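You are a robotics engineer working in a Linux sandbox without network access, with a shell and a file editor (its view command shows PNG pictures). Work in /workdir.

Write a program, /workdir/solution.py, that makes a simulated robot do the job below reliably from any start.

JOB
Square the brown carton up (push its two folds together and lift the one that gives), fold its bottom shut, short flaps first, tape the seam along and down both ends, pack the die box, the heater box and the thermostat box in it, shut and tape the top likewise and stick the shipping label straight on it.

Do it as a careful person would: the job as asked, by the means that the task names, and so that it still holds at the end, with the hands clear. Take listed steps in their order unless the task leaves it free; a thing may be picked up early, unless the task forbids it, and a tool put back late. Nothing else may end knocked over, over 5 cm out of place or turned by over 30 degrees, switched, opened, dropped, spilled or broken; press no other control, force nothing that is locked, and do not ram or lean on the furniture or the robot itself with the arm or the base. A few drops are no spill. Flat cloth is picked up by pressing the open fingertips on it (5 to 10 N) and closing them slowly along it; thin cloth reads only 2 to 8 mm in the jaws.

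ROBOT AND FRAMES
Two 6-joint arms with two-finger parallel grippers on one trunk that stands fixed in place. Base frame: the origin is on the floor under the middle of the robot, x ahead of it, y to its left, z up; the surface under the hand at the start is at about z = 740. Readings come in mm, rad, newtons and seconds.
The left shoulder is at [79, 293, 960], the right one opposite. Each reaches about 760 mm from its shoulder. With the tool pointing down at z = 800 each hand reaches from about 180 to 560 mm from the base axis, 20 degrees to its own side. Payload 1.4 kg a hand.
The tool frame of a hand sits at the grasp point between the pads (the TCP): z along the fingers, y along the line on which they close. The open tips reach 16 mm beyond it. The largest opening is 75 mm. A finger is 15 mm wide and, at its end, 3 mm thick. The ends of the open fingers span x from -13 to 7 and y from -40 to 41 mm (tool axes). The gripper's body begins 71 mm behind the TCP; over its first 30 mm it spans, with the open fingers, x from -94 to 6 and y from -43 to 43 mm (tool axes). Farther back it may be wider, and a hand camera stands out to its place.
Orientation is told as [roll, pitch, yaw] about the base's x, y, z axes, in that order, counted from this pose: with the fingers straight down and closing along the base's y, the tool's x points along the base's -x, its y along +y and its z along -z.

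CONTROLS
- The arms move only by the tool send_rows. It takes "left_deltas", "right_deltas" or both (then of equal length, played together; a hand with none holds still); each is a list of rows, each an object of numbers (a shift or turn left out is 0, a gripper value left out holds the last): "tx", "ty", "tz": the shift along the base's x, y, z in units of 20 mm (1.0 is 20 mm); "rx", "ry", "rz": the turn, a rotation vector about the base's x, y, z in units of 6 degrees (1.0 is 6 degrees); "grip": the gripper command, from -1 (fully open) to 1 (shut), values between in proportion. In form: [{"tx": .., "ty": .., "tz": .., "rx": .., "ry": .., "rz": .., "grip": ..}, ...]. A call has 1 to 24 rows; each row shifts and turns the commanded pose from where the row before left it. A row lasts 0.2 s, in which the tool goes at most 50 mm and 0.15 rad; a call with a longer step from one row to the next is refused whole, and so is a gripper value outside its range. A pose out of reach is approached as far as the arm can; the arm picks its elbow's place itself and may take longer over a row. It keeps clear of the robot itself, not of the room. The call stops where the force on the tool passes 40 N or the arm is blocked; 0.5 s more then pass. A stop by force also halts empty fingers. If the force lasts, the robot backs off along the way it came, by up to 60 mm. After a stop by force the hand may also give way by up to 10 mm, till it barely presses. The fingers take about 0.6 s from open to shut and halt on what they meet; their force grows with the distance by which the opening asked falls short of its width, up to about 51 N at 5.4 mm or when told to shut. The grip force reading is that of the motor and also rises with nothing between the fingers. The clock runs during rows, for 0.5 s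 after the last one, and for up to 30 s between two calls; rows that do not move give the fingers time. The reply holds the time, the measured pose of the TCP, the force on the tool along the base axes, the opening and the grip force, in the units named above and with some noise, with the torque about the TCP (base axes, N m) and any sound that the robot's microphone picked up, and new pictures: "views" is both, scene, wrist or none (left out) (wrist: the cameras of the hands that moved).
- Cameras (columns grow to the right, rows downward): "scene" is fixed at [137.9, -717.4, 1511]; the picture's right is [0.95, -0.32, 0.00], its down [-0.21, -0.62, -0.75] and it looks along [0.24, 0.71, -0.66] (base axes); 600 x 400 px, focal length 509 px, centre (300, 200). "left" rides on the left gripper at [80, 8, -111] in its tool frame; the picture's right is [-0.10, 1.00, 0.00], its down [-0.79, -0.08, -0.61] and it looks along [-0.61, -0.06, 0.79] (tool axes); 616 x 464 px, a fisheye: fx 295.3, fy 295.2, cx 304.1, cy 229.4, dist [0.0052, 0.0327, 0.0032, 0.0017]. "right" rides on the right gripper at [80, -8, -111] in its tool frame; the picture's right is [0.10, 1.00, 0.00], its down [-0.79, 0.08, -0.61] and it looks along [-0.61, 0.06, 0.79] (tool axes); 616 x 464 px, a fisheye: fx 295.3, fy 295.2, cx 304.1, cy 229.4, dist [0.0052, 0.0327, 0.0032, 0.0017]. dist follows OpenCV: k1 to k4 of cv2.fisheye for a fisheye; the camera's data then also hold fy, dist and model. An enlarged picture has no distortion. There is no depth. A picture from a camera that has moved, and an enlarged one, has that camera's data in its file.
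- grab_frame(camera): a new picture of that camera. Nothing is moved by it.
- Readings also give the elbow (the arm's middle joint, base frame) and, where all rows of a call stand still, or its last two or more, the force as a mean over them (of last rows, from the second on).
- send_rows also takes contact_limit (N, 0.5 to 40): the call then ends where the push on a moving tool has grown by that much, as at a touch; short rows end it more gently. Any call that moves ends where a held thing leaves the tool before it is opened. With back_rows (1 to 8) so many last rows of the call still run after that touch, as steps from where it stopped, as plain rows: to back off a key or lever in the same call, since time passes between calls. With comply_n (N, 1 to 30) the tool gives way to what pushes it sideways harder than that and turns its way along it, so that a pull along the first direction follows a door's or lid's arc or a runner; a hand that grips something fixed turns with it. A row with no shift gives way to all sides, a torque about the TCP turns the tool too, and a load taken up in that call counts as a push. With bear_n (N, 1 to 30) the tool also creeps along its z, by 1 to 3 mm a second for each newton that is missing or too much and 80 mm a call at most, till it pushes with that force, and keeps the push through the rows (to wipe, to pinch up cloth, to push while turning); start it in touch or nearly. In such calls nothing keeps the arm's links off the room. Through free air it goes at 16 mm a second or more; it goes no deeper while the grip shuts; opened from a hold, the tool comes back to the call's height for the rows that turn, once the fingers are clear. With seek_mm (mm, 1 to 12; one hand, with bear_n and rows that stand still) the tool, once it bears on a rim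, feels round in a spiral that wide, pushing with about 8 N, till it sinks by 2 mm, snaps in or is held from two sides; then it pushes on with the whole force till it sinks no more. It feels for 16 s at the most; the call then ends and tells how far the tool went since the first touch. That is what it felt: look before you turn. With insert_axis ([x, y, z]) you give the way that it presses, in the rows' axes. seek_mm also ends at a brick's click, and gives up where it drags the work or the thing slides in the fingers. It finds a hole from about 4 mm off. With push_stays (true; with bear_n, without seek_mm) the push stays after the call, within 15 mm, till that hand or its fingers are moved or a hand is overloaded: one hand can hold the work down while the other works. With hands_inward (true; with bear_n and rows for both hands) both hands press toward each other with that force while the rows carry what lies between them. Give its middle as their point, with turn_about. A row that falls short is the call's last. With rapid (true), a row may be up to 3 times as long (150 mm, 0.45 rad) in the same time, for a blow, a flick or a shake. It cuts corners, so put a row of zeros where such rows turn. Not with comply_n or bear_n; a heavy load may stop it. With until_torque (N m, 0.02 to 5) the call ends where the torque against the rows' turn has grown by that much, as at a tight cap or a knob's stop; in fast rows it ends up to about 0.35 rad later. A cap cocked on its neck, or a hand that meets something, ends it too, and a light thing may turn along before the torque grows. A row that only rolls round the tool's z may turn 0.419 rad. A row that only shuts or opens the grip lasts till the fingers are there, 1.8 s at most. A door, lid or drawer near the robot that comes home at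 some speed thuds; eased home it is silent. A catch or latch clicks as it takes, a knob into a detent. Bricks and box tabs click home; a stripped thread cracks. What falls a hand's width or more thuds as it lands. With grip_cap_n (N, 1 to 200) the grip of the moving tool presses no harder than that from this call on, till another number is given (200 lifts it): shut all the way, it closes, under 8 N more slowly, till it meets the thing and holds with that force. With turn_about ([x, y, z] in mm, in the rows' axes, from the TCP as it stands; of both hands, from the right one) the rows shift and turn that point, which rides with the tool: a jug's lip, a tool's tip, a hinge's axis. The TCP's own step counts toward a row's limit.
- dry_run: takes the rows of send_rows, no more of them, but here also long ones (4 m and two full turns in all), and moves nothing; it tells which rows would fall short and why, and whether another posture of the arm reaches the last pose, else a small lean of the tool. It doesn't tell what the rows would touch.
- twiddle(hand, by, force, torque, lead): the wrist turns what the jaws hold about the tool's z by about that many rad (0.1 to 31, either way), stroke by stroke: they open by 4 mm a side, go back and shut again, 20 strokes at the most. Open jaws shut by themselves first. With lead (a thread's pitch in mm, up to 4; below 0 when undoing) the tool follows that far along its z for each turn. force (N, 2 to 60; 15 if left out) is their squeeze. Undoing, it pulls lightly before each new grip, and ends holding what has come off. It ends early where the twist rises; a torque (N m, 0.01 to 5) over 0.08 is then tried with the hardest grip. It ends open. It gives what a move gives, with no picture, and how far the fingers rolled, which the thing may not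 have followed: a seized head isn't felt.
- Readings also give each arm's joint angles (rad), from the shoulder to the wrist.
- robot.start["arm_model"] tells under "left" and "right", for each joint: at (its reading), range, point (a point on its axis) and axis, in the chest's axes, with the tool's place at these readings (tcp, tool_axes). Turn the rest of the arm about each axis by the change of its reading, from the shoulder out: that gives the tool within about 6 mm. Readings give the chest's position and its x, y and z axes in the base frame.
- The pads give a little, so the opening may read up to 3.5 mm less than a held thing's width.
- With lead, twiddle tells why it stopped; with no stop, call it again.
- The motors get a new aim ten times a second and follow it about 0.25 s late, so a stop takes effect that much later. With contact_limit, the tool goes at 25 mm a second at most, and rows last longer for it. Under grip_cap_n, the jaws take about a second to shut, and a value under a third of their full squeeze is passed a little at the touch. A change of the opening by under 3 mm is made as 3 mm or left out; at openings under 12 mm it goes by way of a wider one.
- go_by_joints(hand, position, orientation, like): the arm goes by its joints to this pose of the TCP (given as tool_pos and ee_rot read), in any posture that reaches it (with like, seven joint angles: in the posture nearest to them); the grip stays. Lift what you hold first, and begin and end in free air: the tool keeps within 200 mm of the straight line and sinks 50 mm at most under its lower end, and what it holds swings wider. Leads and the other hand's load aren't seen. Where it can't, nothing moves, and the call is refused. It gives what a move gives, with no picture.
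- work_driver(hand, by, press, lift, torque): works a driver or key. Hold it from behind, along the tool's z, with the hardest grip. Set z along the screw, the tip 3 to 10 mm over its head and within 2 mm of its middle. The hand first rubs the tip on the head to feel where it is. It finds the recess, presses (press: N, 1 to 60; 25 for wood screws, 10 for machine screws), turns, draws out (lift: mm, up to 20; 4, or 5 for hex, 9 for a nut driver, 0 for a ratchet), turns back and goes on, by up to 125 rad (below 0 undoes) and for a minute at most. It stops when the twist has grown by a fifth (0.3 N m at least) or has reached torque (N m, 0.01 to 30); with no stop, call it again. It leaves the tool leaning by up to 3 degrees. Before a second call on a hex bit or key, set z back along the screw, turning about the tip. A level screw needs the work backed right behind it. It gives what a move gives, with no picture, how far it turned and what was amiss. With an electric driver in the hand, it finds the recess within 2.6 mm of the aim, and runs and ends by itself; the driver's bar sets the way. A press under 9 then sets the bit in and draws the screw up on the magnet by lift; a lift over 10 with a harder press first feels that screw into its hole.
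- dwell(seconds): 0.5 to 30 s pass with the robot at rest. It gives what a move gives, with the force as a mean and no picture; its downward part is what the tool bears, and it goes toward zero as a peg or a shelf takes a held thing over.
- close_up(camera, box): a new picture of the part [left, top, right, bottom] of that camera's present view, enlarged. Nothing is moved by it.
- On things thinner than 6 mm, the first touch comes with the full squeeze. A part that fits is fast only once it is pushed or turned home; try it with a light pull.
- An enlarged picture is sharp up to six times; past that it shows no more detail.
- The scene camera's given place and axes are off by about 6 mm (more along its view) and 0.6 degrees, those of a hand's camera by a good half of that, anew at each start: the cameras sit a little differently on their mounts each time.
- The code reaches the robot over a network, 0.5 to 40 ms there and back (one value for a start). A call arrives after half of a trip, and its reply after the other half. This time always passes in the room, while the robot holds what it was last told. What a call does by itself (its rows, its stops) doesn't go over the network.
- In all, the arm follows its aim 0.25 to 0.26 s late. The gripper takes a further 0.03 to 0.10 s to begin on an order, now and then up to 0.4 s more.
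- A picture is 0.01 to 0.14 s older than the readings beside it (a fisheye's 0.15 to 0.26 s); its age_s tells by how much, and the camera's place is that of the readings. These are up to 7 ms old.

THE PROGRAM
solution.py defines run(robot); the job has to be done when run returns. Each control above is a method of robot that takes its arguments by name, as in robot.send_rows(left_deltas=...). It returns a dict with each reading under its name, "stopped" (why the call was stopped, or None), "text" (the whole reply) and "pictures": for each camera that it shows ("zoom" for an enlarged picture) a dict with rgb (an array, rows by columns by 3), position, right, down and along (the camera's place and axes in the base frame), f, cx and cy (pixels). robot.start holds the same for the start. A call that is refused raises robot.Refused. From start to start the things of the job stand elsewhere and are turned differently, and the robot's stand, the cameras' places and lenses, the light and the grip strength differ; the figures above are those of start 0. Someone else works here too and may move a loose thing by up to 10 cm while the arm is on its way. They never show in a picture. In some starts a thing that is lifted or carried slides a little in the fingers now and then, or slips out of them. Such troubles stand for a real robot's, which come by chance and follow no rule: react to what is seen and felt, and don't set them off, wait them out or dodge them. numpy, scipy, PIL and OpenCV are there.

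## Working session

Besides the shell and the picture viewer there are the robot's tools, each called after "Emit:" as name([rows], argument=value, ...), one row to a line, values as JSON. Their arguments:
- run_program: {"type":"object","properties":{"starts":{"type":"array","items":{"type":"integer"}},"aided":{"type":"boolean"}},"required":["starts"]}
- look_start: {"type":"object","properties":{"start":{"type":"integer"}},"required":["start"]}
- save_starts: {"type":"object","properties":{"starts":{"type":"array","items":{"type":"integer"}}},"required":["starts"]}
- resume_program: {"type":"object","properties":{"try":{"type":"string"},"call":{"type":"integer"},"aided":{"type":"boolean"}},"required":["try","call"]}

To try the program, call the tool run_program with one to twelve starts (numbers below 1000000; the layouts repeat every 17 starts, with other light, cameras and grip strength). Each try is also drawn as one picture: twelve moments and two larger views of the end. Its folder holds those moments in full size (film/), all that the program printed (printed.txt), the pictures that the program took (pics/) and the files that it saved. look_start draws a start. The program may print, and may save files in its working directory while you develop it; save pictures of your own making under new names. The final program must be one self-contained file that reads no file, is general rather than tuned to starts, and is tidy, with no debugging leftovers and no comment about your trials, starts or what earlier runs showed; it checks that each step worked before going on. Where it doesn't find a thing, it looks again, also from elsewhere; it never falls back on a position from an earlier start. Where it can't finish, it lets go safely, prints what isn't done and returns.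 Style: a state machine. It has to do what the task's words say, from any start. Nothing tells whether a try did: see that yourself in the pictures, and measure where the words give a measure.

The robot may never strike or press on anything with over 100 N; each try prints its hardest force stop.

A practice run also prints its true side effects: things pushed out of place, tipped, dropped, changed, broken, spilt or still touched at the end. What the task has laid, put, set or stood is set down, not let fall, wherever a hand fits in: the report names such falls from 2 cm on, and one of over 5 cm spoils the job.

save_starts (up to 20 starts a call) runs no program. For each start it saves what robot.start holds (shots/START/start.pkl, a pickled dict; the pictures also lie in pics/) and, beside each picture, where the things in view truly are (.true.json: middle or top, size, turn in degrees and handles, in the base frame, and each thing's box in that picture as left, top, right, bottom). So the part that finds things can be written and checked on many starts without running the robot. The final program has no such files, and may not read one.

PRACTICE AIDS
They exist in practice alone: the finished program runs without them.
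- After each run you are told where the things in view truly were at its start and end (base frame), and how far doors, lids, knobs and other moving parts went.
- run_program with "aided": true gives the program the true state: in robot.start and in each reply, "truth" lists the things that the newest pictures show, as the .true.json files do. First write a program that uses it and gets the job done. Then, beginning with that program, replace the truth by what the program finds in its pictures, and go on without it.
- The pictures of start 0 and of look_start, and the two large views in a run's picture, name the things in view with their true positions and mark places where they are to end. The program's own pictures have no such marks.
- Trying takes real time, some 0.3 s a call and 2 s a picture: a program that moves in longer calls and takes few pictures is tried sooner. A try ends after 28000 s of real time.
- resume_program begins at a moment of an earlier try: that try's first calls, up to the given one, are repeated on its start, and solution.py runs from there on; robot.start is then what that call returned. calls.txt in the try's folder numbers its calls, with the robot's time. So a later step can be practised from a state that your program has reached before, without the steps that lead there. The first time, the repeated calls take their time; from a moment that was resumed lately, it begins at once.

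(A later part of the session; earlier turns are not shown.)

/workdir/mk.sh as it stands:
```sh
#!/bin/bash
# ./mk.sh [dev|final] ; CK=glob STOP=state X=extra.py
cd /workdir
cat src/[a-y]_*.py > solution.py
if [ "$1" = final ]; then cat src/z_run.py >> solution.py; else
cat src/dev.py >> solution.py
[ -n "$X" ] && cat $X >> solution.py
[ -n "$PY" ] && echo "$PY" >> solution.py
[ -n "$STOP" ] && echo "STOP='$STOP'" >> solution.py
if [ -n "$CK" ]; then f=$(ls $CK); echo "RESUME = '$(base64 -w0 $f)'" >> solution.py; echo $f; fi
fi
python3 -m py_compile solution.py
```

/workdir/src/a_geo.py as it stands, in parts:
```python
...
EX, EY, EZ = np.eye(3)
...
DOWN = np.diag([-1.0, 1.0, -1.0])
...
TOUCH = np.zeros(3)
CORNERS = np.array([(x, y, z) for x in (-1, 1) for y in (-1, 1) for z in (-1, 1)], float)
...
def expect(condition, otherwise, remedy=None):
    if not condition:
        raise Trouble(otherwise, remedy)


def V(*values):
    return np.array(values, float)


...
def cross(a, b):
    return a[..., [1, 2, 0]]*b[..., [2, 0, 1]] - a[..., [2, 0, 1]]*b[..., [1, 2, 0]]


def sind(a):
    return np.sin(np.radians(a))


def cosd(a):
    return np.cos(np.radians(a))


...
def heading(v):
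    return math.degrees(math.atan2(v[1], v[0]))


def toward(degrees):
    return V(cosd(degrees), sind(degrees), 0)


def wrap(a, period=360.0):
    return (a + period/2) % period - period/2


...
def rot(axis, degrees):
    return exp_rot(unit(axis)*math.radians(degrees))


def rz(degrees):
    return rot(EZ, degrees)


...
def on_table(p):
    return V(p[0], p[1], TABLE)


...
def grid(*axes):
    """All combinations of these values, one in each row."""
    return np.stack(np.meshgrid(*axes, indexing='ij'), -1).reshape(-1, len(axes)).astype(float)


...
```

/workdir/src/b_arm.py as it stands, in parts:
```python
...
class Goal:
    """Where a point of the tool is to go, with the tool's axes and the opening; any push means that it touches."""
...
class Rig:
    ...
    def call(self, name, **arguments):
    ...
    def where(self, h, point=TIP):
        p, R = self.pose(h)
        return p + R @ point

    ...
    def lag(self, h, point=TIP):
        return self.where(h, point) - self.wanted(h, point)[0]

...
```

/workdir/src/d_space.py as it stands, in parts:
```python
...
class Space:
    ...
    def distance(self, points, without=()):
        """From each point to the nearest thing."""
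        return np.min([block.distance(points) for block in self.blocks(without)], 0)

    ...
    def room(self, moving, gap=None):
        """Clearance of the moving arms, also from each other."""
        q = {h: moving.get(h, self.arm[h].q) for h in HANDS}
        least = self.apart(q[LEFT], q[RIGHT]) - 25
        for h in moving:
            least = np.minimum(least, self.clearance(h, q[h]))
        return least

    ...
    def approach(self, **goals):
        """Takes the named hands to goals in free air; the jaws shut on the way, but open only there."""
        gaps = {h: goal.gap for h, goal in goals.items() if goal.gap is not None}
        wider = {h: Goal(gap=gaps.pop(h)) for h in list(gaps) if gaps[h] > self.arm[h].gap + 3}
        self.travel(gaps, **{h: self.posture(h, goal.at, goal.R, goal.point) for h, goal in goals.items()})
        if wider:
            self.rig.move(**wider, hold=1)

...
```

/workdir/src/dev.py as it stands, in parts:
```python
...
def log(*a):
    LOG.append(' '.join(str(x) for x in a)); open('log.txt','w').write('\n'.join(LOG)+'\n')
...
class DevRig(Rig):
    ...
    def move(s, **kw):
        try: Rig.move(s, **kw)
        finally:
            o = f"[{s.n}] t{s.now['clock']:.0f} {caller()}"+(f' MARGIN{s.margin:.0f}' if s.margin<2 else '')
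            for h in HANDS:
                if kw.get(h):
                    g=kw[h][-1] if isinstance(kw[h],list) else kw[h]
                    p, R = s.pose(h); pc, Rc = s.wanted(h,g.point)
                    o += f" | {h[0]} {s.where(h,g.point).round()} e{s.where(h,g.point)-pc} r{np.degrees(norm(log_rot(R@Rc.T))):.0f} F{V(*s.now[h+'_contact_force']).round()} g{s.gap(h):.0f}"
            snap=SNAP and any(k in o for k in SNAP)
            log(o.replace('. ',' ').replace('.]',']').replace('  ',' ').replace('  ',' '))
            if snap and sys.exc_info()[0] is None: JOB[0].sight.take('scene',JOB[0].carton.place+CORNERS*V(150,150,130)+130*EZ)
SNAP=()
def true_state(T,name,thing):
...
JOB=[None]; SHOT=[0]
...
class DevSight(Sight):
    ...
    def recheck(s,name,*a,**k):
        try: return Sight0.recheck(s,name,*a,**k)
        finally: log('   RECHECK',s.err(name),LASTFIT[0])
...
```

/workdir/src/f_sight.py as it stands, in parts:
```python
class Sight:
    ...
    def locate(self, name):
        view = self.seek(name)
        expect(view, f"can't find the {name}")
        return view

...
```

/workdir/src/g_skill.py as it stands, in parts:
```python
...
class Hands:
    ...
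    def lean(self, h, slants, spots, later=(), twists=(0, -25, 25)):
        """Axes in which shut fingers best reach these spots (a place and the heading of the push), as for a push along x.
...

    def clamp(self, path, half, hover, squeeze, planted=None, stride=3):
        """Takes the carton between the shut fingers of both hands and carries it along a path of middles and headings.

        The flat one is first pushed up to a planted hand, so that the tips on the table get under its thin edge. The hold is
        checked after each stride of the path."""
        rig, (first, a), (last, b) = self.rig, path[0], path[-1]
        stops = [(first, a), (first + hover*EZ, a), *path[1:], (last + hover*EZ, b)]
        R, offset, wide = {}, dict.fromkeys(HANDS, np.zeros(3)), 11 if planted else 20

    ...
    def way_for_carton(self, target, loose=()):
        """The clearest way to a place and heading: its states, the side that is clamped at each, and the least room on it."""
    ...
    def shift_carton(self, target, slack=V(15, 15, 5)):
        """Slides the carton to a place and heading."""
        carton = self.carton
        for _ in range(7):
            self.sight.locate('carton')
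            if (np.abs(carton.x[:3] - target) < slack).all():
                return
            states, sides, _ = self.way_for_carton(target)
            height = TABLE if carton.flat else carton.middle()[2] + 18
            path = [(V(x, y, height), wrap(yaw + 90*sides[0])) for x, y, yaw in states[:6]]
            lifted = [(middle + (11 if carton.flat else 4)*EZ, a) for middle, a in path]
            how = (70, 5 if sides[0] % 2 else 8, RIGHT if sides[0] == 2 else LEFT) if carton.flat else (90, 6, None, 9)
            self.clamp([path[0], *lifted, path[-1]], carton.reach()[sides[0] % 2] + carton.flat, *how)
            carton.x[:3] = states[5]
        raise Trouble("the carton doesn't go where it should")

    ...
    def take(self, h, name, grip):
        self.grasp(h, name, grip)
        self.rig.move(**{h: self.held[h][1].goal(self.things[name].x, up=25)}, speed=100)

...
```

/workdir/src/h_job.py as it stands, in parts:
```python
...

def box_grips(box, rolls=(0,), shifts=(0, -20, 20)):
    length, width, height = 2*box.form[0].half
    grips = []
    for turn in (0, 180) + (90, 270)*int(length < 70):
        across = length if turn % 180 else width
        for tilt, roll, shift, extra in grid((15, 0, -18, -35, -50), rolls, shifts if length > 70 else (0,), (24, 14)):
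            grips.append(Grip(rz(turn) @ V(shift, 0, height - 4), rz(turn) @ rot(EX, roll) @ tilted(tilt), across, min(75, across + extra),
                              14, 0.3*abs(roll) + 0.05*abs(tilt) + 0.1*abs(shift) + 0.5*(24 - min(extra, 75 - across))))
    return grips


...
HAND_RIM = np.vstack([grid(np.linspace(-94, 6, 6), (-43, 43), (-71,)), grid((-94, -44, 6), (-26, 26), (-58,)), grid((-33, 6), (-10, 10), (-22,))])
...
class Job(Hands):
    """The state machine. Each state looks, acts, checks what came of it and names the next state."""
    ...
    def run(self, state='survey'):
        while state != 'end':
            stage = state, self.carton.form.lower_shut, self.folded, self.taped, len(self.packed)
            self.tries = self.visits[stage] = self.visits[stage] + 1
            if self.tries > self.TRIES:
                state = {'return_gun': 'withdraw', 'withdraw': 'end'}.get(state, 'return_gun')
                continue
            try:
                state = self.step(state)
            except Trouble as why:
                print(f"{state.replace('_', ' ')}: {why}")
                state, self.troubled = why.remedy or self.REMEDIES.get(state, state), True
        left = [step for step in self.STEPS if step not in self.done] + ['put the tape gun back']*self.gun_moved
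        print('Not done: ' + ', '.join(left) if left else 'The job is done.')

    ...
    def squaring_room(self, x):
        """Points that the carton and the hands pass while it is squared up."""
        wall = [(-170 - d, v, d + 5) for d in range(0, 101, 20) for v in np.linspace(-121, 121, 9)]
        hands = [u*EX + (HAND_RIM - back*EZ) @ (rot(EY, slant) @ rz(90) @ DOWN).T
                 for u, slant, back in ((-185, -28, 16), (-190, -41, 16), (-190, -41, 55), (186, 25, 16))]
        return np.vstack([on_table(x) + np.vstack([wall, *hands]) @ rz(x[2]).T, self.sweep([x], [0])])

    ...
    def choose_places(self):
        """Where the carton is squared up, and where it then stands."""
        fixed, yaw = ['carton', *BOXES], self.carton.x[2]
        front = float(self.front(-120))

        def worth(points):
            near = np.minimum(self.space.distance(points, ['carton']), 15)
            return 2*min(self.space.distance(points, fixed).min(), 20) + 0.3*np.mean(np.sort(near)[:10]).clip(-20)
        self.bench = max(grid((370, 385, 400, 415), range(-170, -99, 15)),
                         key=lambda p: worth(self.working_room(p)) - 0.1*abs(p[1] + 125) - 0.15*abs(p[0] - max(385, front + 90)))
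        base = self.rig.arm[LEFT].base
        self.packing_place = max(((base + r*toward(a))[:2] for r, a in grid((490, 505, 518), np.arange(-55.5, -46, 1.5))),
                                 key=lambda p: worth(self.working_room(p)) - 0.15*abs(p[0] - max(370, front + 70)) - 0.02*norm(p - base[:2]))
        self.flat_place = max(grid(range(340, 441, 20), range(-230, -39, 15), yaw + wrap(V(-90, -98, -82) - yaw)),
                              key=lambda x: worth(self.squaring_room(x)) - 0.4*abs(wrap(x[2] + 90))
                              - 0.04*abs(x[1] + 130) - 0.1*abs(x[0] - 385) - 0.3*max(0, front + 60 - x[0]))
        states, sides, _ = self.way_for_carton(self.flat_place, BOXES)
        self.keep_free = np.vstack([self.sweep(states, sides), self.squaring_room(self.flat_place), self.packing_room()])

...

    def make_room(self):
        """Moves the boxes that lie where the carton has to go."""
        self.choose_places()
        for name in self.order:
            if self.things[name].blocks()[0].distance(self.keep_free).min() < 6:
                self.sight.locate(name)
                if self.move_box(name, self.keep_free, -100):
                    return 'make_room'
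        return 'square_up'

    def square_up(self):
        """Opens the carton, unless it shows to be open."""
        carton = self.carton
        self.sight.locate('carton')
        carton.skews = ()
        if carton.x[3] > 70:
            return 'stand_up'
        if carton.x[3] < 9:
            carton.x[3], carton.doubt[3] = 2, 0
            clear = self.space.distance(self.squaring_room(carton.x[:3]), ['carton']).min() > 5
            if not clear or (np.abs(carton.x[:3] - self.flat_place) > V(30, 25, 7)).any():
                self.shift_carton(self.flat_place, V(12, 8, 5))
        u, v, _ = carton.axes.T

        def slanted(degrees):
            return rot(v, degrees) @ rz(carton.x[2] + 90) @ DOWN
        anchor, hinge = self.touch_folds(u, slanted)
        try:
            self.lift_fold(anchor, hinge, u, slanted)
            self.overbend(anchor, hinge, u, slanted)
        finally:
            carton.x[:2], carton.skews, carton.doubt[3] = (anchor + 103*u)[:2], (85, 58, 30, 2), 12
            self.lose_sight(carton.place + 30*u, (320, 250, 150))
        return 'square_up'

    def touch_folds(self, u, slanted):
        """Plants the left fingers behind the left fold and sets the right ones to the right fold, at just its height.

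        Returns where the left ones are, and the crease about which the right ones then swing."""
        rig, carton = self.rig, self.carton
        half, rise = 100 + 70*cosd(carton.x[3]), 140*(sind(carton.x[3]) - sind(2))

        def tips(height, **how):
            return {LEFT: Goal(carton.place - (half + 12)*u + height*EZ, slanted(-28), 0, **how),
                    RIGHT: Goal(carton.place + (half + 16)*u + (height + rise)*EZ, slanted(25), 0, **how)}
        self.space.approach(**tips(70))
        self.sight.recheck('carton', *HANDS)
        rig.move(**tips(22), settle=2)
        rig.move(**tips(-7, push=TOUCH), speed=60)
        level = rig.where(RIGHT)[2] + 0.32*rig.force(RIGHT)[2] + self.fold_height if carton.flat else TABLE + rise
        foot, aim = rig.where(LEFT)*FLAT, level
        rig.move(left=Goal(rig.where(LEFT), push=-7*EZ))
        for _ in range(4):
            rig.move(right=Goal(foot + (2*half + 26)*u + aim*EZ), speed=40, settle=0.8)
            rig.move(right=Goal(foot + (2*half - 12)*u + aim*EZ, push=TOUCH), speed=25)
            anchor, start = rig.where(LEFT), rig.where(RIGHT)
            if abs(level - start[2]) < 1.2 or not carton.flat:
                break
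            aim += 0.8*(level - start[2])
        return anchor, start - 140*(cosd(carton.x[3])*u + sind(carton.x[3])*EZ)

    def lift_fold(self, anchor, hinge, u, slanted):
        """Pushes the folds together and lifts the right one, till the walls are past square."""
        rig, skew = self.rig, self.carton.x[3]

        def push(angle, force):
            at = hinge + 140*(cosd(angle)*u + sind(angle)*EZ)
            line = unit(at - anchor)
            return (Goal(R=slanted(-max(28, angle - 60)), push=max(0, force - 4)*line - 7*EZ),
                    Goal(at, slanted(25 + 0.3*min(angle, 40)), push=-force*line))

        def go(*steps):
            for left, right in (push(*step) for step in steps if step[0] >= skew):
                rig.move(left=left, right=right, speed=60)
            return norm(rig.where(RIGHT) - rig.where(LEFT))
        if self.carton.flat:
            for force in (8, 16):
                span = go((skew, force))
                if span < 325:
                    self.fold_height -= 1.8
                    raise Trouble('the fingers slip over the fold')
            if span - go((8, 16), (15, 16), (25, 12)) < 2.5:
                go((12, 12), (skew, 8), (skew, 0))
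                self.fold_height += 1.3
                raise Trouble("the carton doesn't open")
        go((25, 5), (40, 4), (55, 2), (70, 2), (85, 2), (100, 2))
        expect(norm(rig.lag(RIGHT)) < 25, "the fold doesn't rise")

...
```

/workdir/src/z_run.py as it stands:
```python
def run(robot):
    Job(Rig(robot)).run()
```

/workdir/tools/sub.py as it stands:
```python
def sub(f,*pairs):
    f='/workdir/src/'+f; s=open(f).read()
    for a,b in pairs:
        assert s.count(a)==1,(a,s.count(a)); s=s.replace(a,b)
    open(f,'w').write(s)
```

View /tmp/m.png

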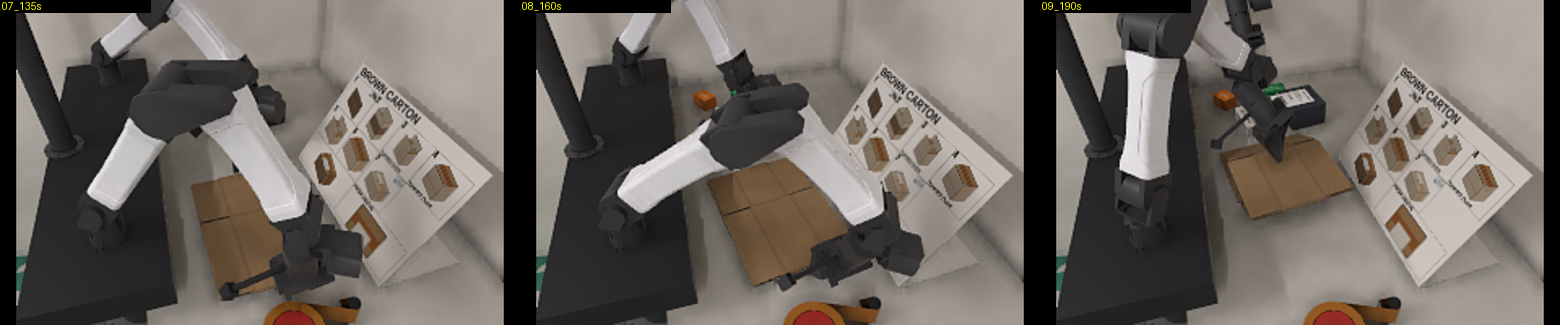

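```bash
cd /workdir; cat > /tmp/e.py <<'E'
exec(open('tools/sub.py').read())
sub('g_skill.py',('''        carton = self.carton
        for _ in range(7):
            self.sight.locate('carton')
            if (np.abs(carton.x[:3] - target) < slack).all():
                return
            states, sides, _ = self.way_for_carton(target)
''','''        carton, last = self.carton, False
        for attempt in range(7):
            self.sight.locate('carton')
            miss = target - carton.x[:3]
            if (np.abs(miss) < slack*max(1, attempt/3)).all():
                return
            states, sides, _ = self.way_for_carton(target + last*0.7*np.clip(miss, -12, 12))
            last = len(sides) == 6
'''),
("if carton.flat else (90, 6, None, 9)","if carton.flat else (90, 6)"),
("planted=None, stride=3):","planted=None, stride=9):"),
('''        """Slides the carton to a place and heading."""''','''        """Slides the carton to a place and heading; where it has stayed behind the soft arms, they then aim farther."""'''))
sub('h_job.py',('''def box_grips(''','''def squaring_axes(h, slant):
    """Tool axes, in the carton's own, of shut fingers that slant along it. The left hand also leans back, away from what lies beyond."""
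    return rot(EY, slant) @ rz(90) @ rot(EY, -18*(h == LEFT)) @ DOWN


def box_grips('''),
('''        hands = [u*EX + (HAND_RIM - back*EZ) @ (rot(EY, slant) @ rz(90) @ DOWN).T
                 for u, slant, back in ((-185, -28, 16), (-190, -41, 16), (-190, -41, 55), (186, 25, 16))]
''','''        hands = [u*EX + (HAND_RIM - back*EZ) @ squaring_axes(h, slant).T
                 for h, u, slant, back in ((LEFT, -185, -28, 16), (LEFT, -190, -41, 16), (LEFT, -190, -41, 55), (RIGHT, 186, 25, 16))]
'''),
('''        self.flat_place = max(grid(range(340, 441, 20), range(-230, -39, 15), yaw + wrap(V(-90, -98, -82) - yaw)),
                              key=lambda x: worth(self.squaring_room(x)) - 0.4*abs(wrap(x[2] + 90))
''','''        self.flat_place = max(grid(range(320, 441, 20), range(-260, -39, 15), yaw + wrap(V(-90, -98, -82) - yaw)),
                              key=lambda x: worth(self.squaring_room(x), 28) - 0.4*abs(wrap(x[2] + 90))
'''),
('''        def worth(points):
            near = np.minimum(self.space.distance(points, ['carton']), 15)
            return 2*min(self.space.distance(points, fixed).min(), 20)''','''        def worth(points, enough=20):
            near = np.minimum(self.space.distance(points, ['carton']), 15)
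            return 2*min(self.space.distance(points, fixed).min(), enough)'''),
('''            clear = self.space.distance(self.squaring_room(carton.x[:3]), ['carton']).min() > 5
''','''            clear = self.space.distance(self.squaring_room(carton.x[:3]), ['carton']).min() > 14
'''),
('''        u, v, _ = carton.axes.T

        def slanted(degrees):
            return rot(v, degrees) @ rz(carton.x[2] + 90) @ DOWN
''','''        elif self.space.distance(self.squaring_room(carton.x[:3] + V(*(70 - 70*cosd(carton.x[3]))*carton.axes[:2, 0], 0)), ['carton']).min() < 5:
            return self.push_back()
        u = carton.axes[:, 0]

        def slanted(degrees):
            return carton.axes @ squaring_axes(LEFT if degrees < -26 else RIGHT, degrees)
'''),
('''    def touch_folds(self''','''    def push_back(self):
        """Pushes the half open carton by its left fold to where the left hand has room."""
        carton = self.carton
        u = carton.axes[:, 0]
        start = carton.place - (114 + 70*cosd(carton.x[3]))*u + 2*EZ
        end = start + max(30, (on_table(self.flat_place) - 170*toward(self.flat_place[2]) - start) @ u)*u
        axes = rz(carton.x[2]) @ self.lean(LEFT, (12, 4, -4), [(start + up*EZ, carton.x[2]) for up in (0, 90)], [(end, carton.x[2])])
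        self.space.approach(left=Goal(start + 90*EZ, axes, 0))
        self.sight.recheck('carton', LEFT)
        self.rig.move(left=[Goal(start - 4*EZ, push=TOUCH), Goal(start, push=TOUCH), Goal(end, push=2*u), Goal(end - 15*u + 60*EZ)], speed=60)
        carton.x[:2] += (end - start)[:2]
        carton.skews = (carton.x[3],)
        return 'square_up'

    def touch_folds(self'''),
('''        level = rig.where(RIGHT)[2]''','''        expect(rig.lag(LEFT)[2] < 16, "the left hand doesn't get down to the table", 'take_stock')
        level = rig.where(RIGHT)[2]'''),
('''    def make_room(self):''','''    def take_stock(self):
        for name in self.things:
            self.sight.locate(name)
        return 'make_room' if self.carton.flat else 'square_up'

    def make_room(self):'''),
("            if self.tries > self.TRIES:","            if self.tries > self.TRIES*(2 if state == 'square_up' else 1):"))
sub('dev.py',("            if snap and sys.exc_info()[0] is None: JOB[0].sight.take('scene',JOB[0].carton.place+CORNERS*V(150,150,130)+130*EZ)\nSNAP=()","            if snap and sys.exc_info()[0] is None: JOB[0].sight.take(SNAPCAM,JOB[0].carton.place+CORNERS*V(150,150,130)+130*EZ)\nSNAP=(); SNAPCAM='scene'"))
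E
python /tmp/e.py; grep -n "slanted(" src/h_job.py
```

```text
273:        def slanted(degrees):
306:            return {LEFT: Goal(carton.place - (half + 12)*u + height*EZ, slanted(-28), 0, **how),
307:                    RIGHT: Goal(carton.place + (half + 16)*u + (height + rise)*EZ, slanted(25), 0, **how)}
332:            return (Goal(R=slanted(-max(28, angle - 60)), push=max(0, force - 4)*line - 7*EZ),
333:                    Goal(at, slanted(25 + 0.3*min(angle, 40)), push=-force*line))
357:            return Goal(at + rot(cross(EZ, u), slant - 17) @ (2*u - beyond*EZ), slanted(slant) @ rot(EY, 0.6*slant - 12), push=TOUCH)
362:        rig.move(left=[Goal(anchor + 12*(EZ - u), push=TOUCH), Goal(anchor + 110*EZ - 90*u), Goal(anchor + 170*EZ - 200*u, slanted(-28))], speed=100)
```

```bash
cd /workdir; cat > /tmp/e.py <<'E'
exec(open('tools/sub.py').read())
sub('h_job.py',('''        u = carton.axes[:, 0]

        def slanted(degrees):
            return carton.axes @ squaring_axes(LEFT if degrees < -26 else RIGHT, degrees)
        anchor, hinge = self.touch_folds(u, slanted)
        try:
            self.lift_fold(anchor, hinge, u, slanted)
            self.overbend(anchor, hinge, u, slanted)
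''','''        u = carton.axes[:, 0]
        anchor, hinge = self.touch_folds(u)
        try:
            self.lift_fold(anchor, hinge, u)
            self.overbend(anchor, hinge, u)
'''),
("    def touch_folds(self, u, slanted):","    def slanted(self, h, degrees):\n        return self.carton.axes @ squaring_axes(h, degrees)\n\n    def touch_folds(self, u):"),
("hinge, u, slanted):\n        \"\"\"Pushes","hinge, u):\n        \"\"\"Pushes"),
("hinge, u, slanted):\n        \"\"\"Hooks","hinge, u):\n        \"\"\"Hooks"),
("height*EZ, slanted(-28), 0","height*EZ, self.slanted(LEFT, -28), 0"),("EZ, slanted(25), 0","EZ, self.slanted(RIGHT, 25), 0"),
("R=slanted(-max","R=self.slanted(LEFT, -max"),("Goal(at, slanted(25 +","Goal(at, self.slanted(RIGHT, 25 +"),
("slanted(slant) @ rot(EY, 0.6","self.slanted(RIGHT, slant) @ rot(EY, 0.6"),
("Goal(anchor + 170*EZ - 200*u, slanted(-28))]","Goal(anchor + 170*EZ - 200*u)]"))
E
python /tmp/e.py; cat > /tmp/x.py <<'E'
def overbend(self, anchor, hinge, u):
    rig, corner = self.rig, hinge + 140*(cosd(100)*u + sind(100)*EZ) + 3*(EZ - u)
    def over(at, slant, beyond=20):
        return Goal(at + rot(cross(EZ, u), slant - 17) @ (2*u - beyond*EZ), self.slanted(RIGHT, slant) @ rot(EY, 0.6*slant - 12), push=TOUCH)
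    def snap():
        self.sight.take('right'); log('   REL', ((rig.where(RIGHT)-hinge)@u).round(), (rig.where(RIGHT)-hinge)[2].round(), ((rig.where(LEFT)-hinge)@u).round())
    snap()
    for g in [over(corner, 20, 8), over(corner, 0, 14), over(corner - 4*EZ, -25)]:
        rig.move(right=g, speed=40); snap()
    rig.move(left=[Goal(anchor + 12*(EZ - u), push=TOUCH), Goal(anchor + 110*EZ - 90*u), Goal(anchor + 170*EZ - 200*u)], speed=100); snap()
    for a in (105, 120, 132, 141):
        rig.move(right=over(corner - 144*EZ + 140*(cosd(a)*u + sind(a)*EZ), -25), speed=60); snap()
    rig.call('dwell', seconds=20)
    rig.move(right=[over(corner - 144*EZ + 144*(cosd(a)*u + sind(a)*EZ), -25) for a in (135, 120, 105, 90, 75)], speed=60)
    rig.move(right=Goal(corner + 70*u + 41*EZ))
Job.overbend=overbend
E
X=/tmp/x.py CK='runs/089_start16/ck_0059_make_room*' STOP=stand_up PY="MAXT=3" ./mk.sh
```

```text
runs/089_start16/ck_0059_make_room.pkl
```

Emit:
resume_program(try="089_start16", call=59, aided=true)

```text
start 16: the program ran to its end; ended at 134 s after 22 calls; force stops 0; side effects: none; picture: runs/091_start16/film.png
truly, at the start (base frame, mm): brown carton middle [350.0, -191.0, 742.0], turned -90.0 degrees; die box middle [265.0, 36.0, 760.0], turned 179.0 degrees; brown carton inside top [306.0, -191.0, 813.0], turned -90.0 degrees; heater box middle [318.0, 165.0, 758.0], turned -80.0 degrees; thermostat box middle [375.0, -19.0, 759.0], turned -168.0 degrees; shipping label middle [455.0, 161.0, 815.0], turned -82.0 degrees; brown carton left bottom flap middle [268.0, -161.0, 748.0], turned to 0.0 degrees (shut 90.0, open 0.0); brown carton left wall middle [350.0, -161.0, 748.0], turned to 2.0 degrees (shut 90.0, open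 0.0); brown carton front bottom flap middle [264.0, -191.0, 742.0], turned to 0.0 degrees (shut 90.0, open 0.0); label feeder middle [480.0, 165.0, 777.0], turned -82.0 degrees; brown carton left top flap middle [433.0, -160.0, 748.0], turned to 0.0 degrees (shut 90.0, open 0.0); brown carton front top flap middle [437.0, -190.0, 742.0], turned to 0.0 degrees (shut 90.0, open 0.0); brown carton back bottom flap middle [265.0, -331.0, 751.0], turned to 0.0 degrees (shut 90.0, open 0.0); brown carton back wall middle [351.0, -331.0, 751.0], turned to 178.0 degrees (shut 90.0, open 0.0); brown carton right bottom flap middle [269.0, -361.0, 744.0], turned to -0.0 degrees (shut 90.0, open 0.0); brown carton right wall middle [351.0, -361.0, 744.0], turned to 2.0 degrees (shut 90.0, open 0.0)
truly, at the end (base frame, mm): brown carton middle [338.0, -131.0, 742.0], turned -83.0 degrees; die box middle [408.0, 299.0, 760.0], turned -180.0 degrees; brown carton inside top [293.0, -137.0, 813.0], turned -83.0 degrees; heater box middle [318.0, 165.0, 758.0], turned -80.0 degrees; thermostat box middle [263.0, 300.0, 759.0], turned 120.0 degrees; shipping label middle [455.0, 161.0, 815.0], turned -82.0 degrees; brown carton left wall middle [334.0, -102.0, 748.0], turned to 2.0 degrees (shut 90.0, open 0.0); brown carton left bottom flap middle [252.0, -112.0, 748.0], turned to 0.0 degrees (shut 90.0, open 0.0); brown carton right wall middle [360.0, -300.0, 744.0], turned to 2.0 degrees (shut 90.0, open 0.0); brown carton left top flap middle [415.0, -91.0, 748.0], turned to 0.0 degrees (shut 90.0, open 0.0); red tape gun middle [322.0, -566.0, 769.0], turned 39.0 degrees; brown carton front bottom flap middle [252.0, -143.0, 742.0], turned to 0.0 degrees (shut 90.0, open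 0.0); brown carton right bottom flap middle [278.0, -311.0, 744.0], turned to -0.0 degrees (shut 90.0, open 0.0); brown carton front top flap middle [423.0, -120.0, 742.0], turned to -0.0 degrees (shut 90.0, open 0.0); brown carton right top flap middle [441.0, -289.0, 744.0], turned to -0.0 degrees (shut 90.0, open 0.0); brown carton back wall middle [356.0, -270.0, 751.0], turned to 178.0 degrees (shut 90.0, open 0.0)
truly, parts that move: brown carton left bottom flap turns from 90 (shut) to 0 (open) degrees: 0 at the start, 0 to 0 on the way, 0 at the end; brown carton left wall turns from 90 (shut) to 0 (open) degrees: 2 at the start, 2 to 2 on the way, 2 at the end; brown carton front bottom flap turns from 90 (shut) to 0 (open) degrees: 0 at the start, 0 to 0 on the way, 0 at the end; brown carton left top flap turns from 90 (shut) to 0 (open) degrees: 0 at the start, 0 to 0 on the way, 0 at the end; brown carton front top flap turns from 90 (shut) to 0 (open) degrees: 0 at the start, 0 to 0 on the way, -0 at the end; brown carton back bottom flap turns from 90 (shut) to 0 (open) degrees: 0 at the start, 0 to 0 on the way, 0 at the end; brown carton back wall turns from 90 (shut) to 0 (open) degrees: 178 at the start, 178 to 178 on the way, 178 at the end; brown carton right bottom flap turns from 90 (shut) to 0 (open) degrees: -0 at the start, -0 to -0 on the way, -0 at the end
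square up: the left and right hand was stopped: out of reach
square up: the left and right hand was stopped: out of reach
square up: the left and right hand was stopped: out of reach
Not done: square the carton up, fold the bottom shut, tape the bottom, pack the boxes, shut the top, tape the top, stick the label on straight, put the tape gun back
calls 81 t 134
```

```bash
cd /workdir && cat tools/l.sh && ls runs | tail -15 && tools/l.sh 091 59 81 | cut -c1-260
```

```text
#!/bin/bash
# l.sh RUN FROM TO [width]: compact log between two call numbers
awk -v a=$2 -v b=$3 '/^\[[0-9]+\]/{n=substr($1,2)+0} n>=a && n<=b' $( [ -d runs/$1 ] && echo runs/$1/log.txt || echo runs/$1*/log.txt ) | sed -E -e 's/<[a-z_]+:[0-9]+//g' -e 's/ +/ /g' -e 's/\[ /[/g' -e 's/([0-9])\.[0-9]+/\1/g' -e 's/\. / /g' -e 's/\.\]/]/g' -e 's/-0([] ])/0\1/g' | cut -c1-${4:-190} | uniq
084_start5
084_start9
085_start13
085_start14
085_start15
085_start16
086_start16
087_start16
088_start16
089_start15
089_start16
089_start6
089_start9
090_start16
091_start16
[60] pic#1 scene C[350,-191,742]y-90t0
 LOCATE carton x=[346 -262 -90 2 0 0 0 0] err=?
[61] pic#2 scene C[350,-191,742]y-90t0
 LOCATE carton x=[346 -262 -90 2 0 0 0 0] err=?
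[62] t112 clamp:1294 | l [345 -72 812] e[0 2 2] r0 F[-4 3 -1] g0 | r [341 -447 804] e[-6 2 -6] r1 F[0 0 1] g0
[63] pic#3 left C[350,-191,742]y-90t0
[64] pic#4 right C[350,-191,742]y-90t0
 RECHECK carton x=[344 -263 -89 2 0 0 0 0] err=[-6 -1 0] m1 s0 n308
[65] t114 clamp:1296 | l [344 -80 763] e[0 0 -1] r1 F[0 3 1] g0 | r [345 -444 765] e[-1 0 0 ] r0 F[0 -1 1] g0
[66] t115 clamp:1298 | l [345 -81 742] e[0 -1 8] r0 F[0 2 8] g0 | r [345 -443 742] e[-1 0 8 ] r0 F[-1 0 9] g0
[67] t118 clamp:1301 | l [346 -80 743] e[0 0 0] r0 F[-1 0 3] g0 | r [349 -423 747] e[2 -9 1] r2 F[2 -3 -1] g0
[68] t119 clamp:1302 | l [346 -83 744] e[0 -2 1] r1 F[0 7 3] g0 | r [346 -420 746] e[0 1 0] r1 F[-1 -6 2] g0
[69] t122 clamp:1311 | l [316 -30 743] e[0 0 0 ] r1 F[1 0 7] g0 | r [364 -372 745] e[0 -2 0] r1 F[0 -1 1] g0
[70] t123 clamp:1312 | l [317 -29 745] e[2 -8 -1] r2 F[2 -3 0] g0 | r [367 -383 749] e[1 -2 0] r1 F[-2 1 1] g0
[71] t124 clamp:1313 | l [314 -17 810] e[0 -3 -3 ] r1 F[-1 0 -2] g0 | r [370 -387 817] e[3 -1 1] r1 F[0 1 -2] g0
[72] pic#5 scene C[338,-131,742]y-83t0
 LOCATE carton x=[342 -202 -83 2 0 0 0 0] err=[-5 0 0]
[73] t127 touch_folds:1847 | l [316 -19 808] e[-2 2 -1] r1 F[2 -1 -1] g0
[74] t128 touch_folds:1847 | r [365 -387 810] e[0 0 0] r1 F[-3 2 0] g0
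[75] pic#6 left C[338,-131,742]y-83t0
[76] pic#7 right C[338,-131,742]y-83t0
 RECHECK carton x=[338 -202 -83 2 0 0 0 0] err=[-8 0 0] m0 s0 n234
[78] t131 touch_folds:1849 | l [315 -21 761] e[0 0 0] r0 F[1 0 -2] g0
[78] t131 touch_folds:1849 | l [315 -21 761] e[0 0 0] r0 F[1 0 -2] g0 | r [363 -386 761] e[0 0 0] r1 F[0 0 2] g0
[79] TEXT ["left hand out of reach, approached as far as the arm can: row 4 (row 4: the arm would meet the robot's body; short by 4 mm and 0 rad)"]
[79] t132 touch_folds:1850 | l [316 -24 745] e[0 0 0] r0 F[-1 1 4] g0 | r [362 -386 742] e[0 0 0] r0 F[1 -1 9] g0
TROUBLE the left and right hand was stopped: out of reach ['square_up:1811', 'touch_folds:1850', 'move:2255', 'move:367', 'send:403']
=== square_up call 79 t132
[80] TEXT ["left hand out of reach, approached as far as the arm can: row 2 (row 2: the arm would meet the robot's body; short by 20 mm and 0 rad)"]
[80] t133 back_off:1536 | l [317 -25 746] e[0 0 0] r0 F[0 0 0] g0 | r [359 -394 744] e[0 0 0] r0 F[-2 1 -1] g0
TROUBLE the left and right hand was stopped: out of reach ['recover:1621', 'back_off:1536', 'move:2255', 'move:367', 'send:403']
=== square_up call 80 t133
[81] TEXT ["left hand out of reach, approached as far as the arm can: row 2 (row 2: the arm would meet the robot's body; short by 19 mm and 0 rad)"]
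[81] t134 back_off:1536 | l [317 -25 746] e[0 0 0] r0 F[1 -1 -1] g0 | r [367 -412 767] e[0 0 0] r0 F[0 1 -1] g0
TROUBLE the left and right hand was stopped: out of reach ['recover:1621', 'back_off:1536', 'move:2255', 'move:367', 'send:403']
=== square_up call 81 t134
```

```bash
cd /workdir && wc -l src/*.py && grep -n "def \|^class " src/h_job.py
```

```text
   114 src/a_geo.py
   291 src/b_arm.py
   181 src/c_things.py
   142 src/d_space.py
   114 src/dev.py
   258 src/e_see.py
   227 src/f_sight.py
   326 src/g_skill.py
   678 src/h_job.py
    12 src/survey.py
     2 src/z_run.py
  2345 total
3:def tilted(degrees):
8:def jaws(along, pitch, side, swivel):
13:def squaring_axes(h, slant):
18:def box_grips(box, rolls=(0,), shifts=(0, -20, 20)):
29:def packing_grips(name):
46:class Job(Hands):
54:    def __init__(self, rig):
60:    def step(self, state):
65:    def run(self, state='survey'):
80:    def recover(self):
87:    def survey(self):
92:    def measure_table(self):
98:    def front(self, y):
102:    def best_grip(self, h, name, grips, *states):
107:    def gun_stand(self):
121:    def move_gun(self, x):
128:    def ready_gun(self):
135:    def squaring_room(self, x):
142:    def working_room(self, place):
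146:    def choose_places(self):
151:        def worth(points, enough=20):
165:    def packing_room(self):
168:    def rate_packing(self, name, xs, **changes):
176:    def spots_for(self, name, keep_free, needed):
190:    def move_box(self, name, keep_free, needed):
199:        def tipped(grip, side):
223:    def drag_box(self, name):
242:    def take_stock(self):
247:    def make_room(self):
257:    def square_up(self):
281:    def push_back(self):
295:    def slanted(self, h, degrees):
298:    def touch_folds(self, u):
305:        def tips(height, **how):
325:    def lift_fold(self, anchor, hinge, u):
329:        def push(angle, force):
335:        def go(*steps):
352:    def overbend(self, anchor, hinge, u):
356:        def over(at, slant, beyond=20):
359:        def swing(radius, *angles):
368:    def stand_up(self):
381:    def fold_short_flap(self):
387:    def crease_short_flaps(self):
395:        def both(*steps, **how):
409:    def fold_long_flap(self):
419:    def tape_end(self):
430:        def roller(far, up, push=None, aside=0):
436:        def holder(up, push=None):
472:    def check_tape(self):
485:    def tip_over(self):
497:    def lane(self, name):
503:    def find_box(self):
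522:    def ready_box(self):
531:    def pack(self):
542:        def goal(*where, **how):
561:    def pinch(self, pitch, back, up=0, **how):
567:    def label_place(self):
572:    def laying(self, slope, back=0, up=0, off=0, **how):
577:    def plan_label(self):
579:        def rate(goal, *ways):
592:    def peel_label(self):
610:    def lay_label(self):
621:        def dab(far):
639:    def check_peel(self):
652:    def check_label(self):
664:    def return_gun(self):
674:    def withdraw(self):
```

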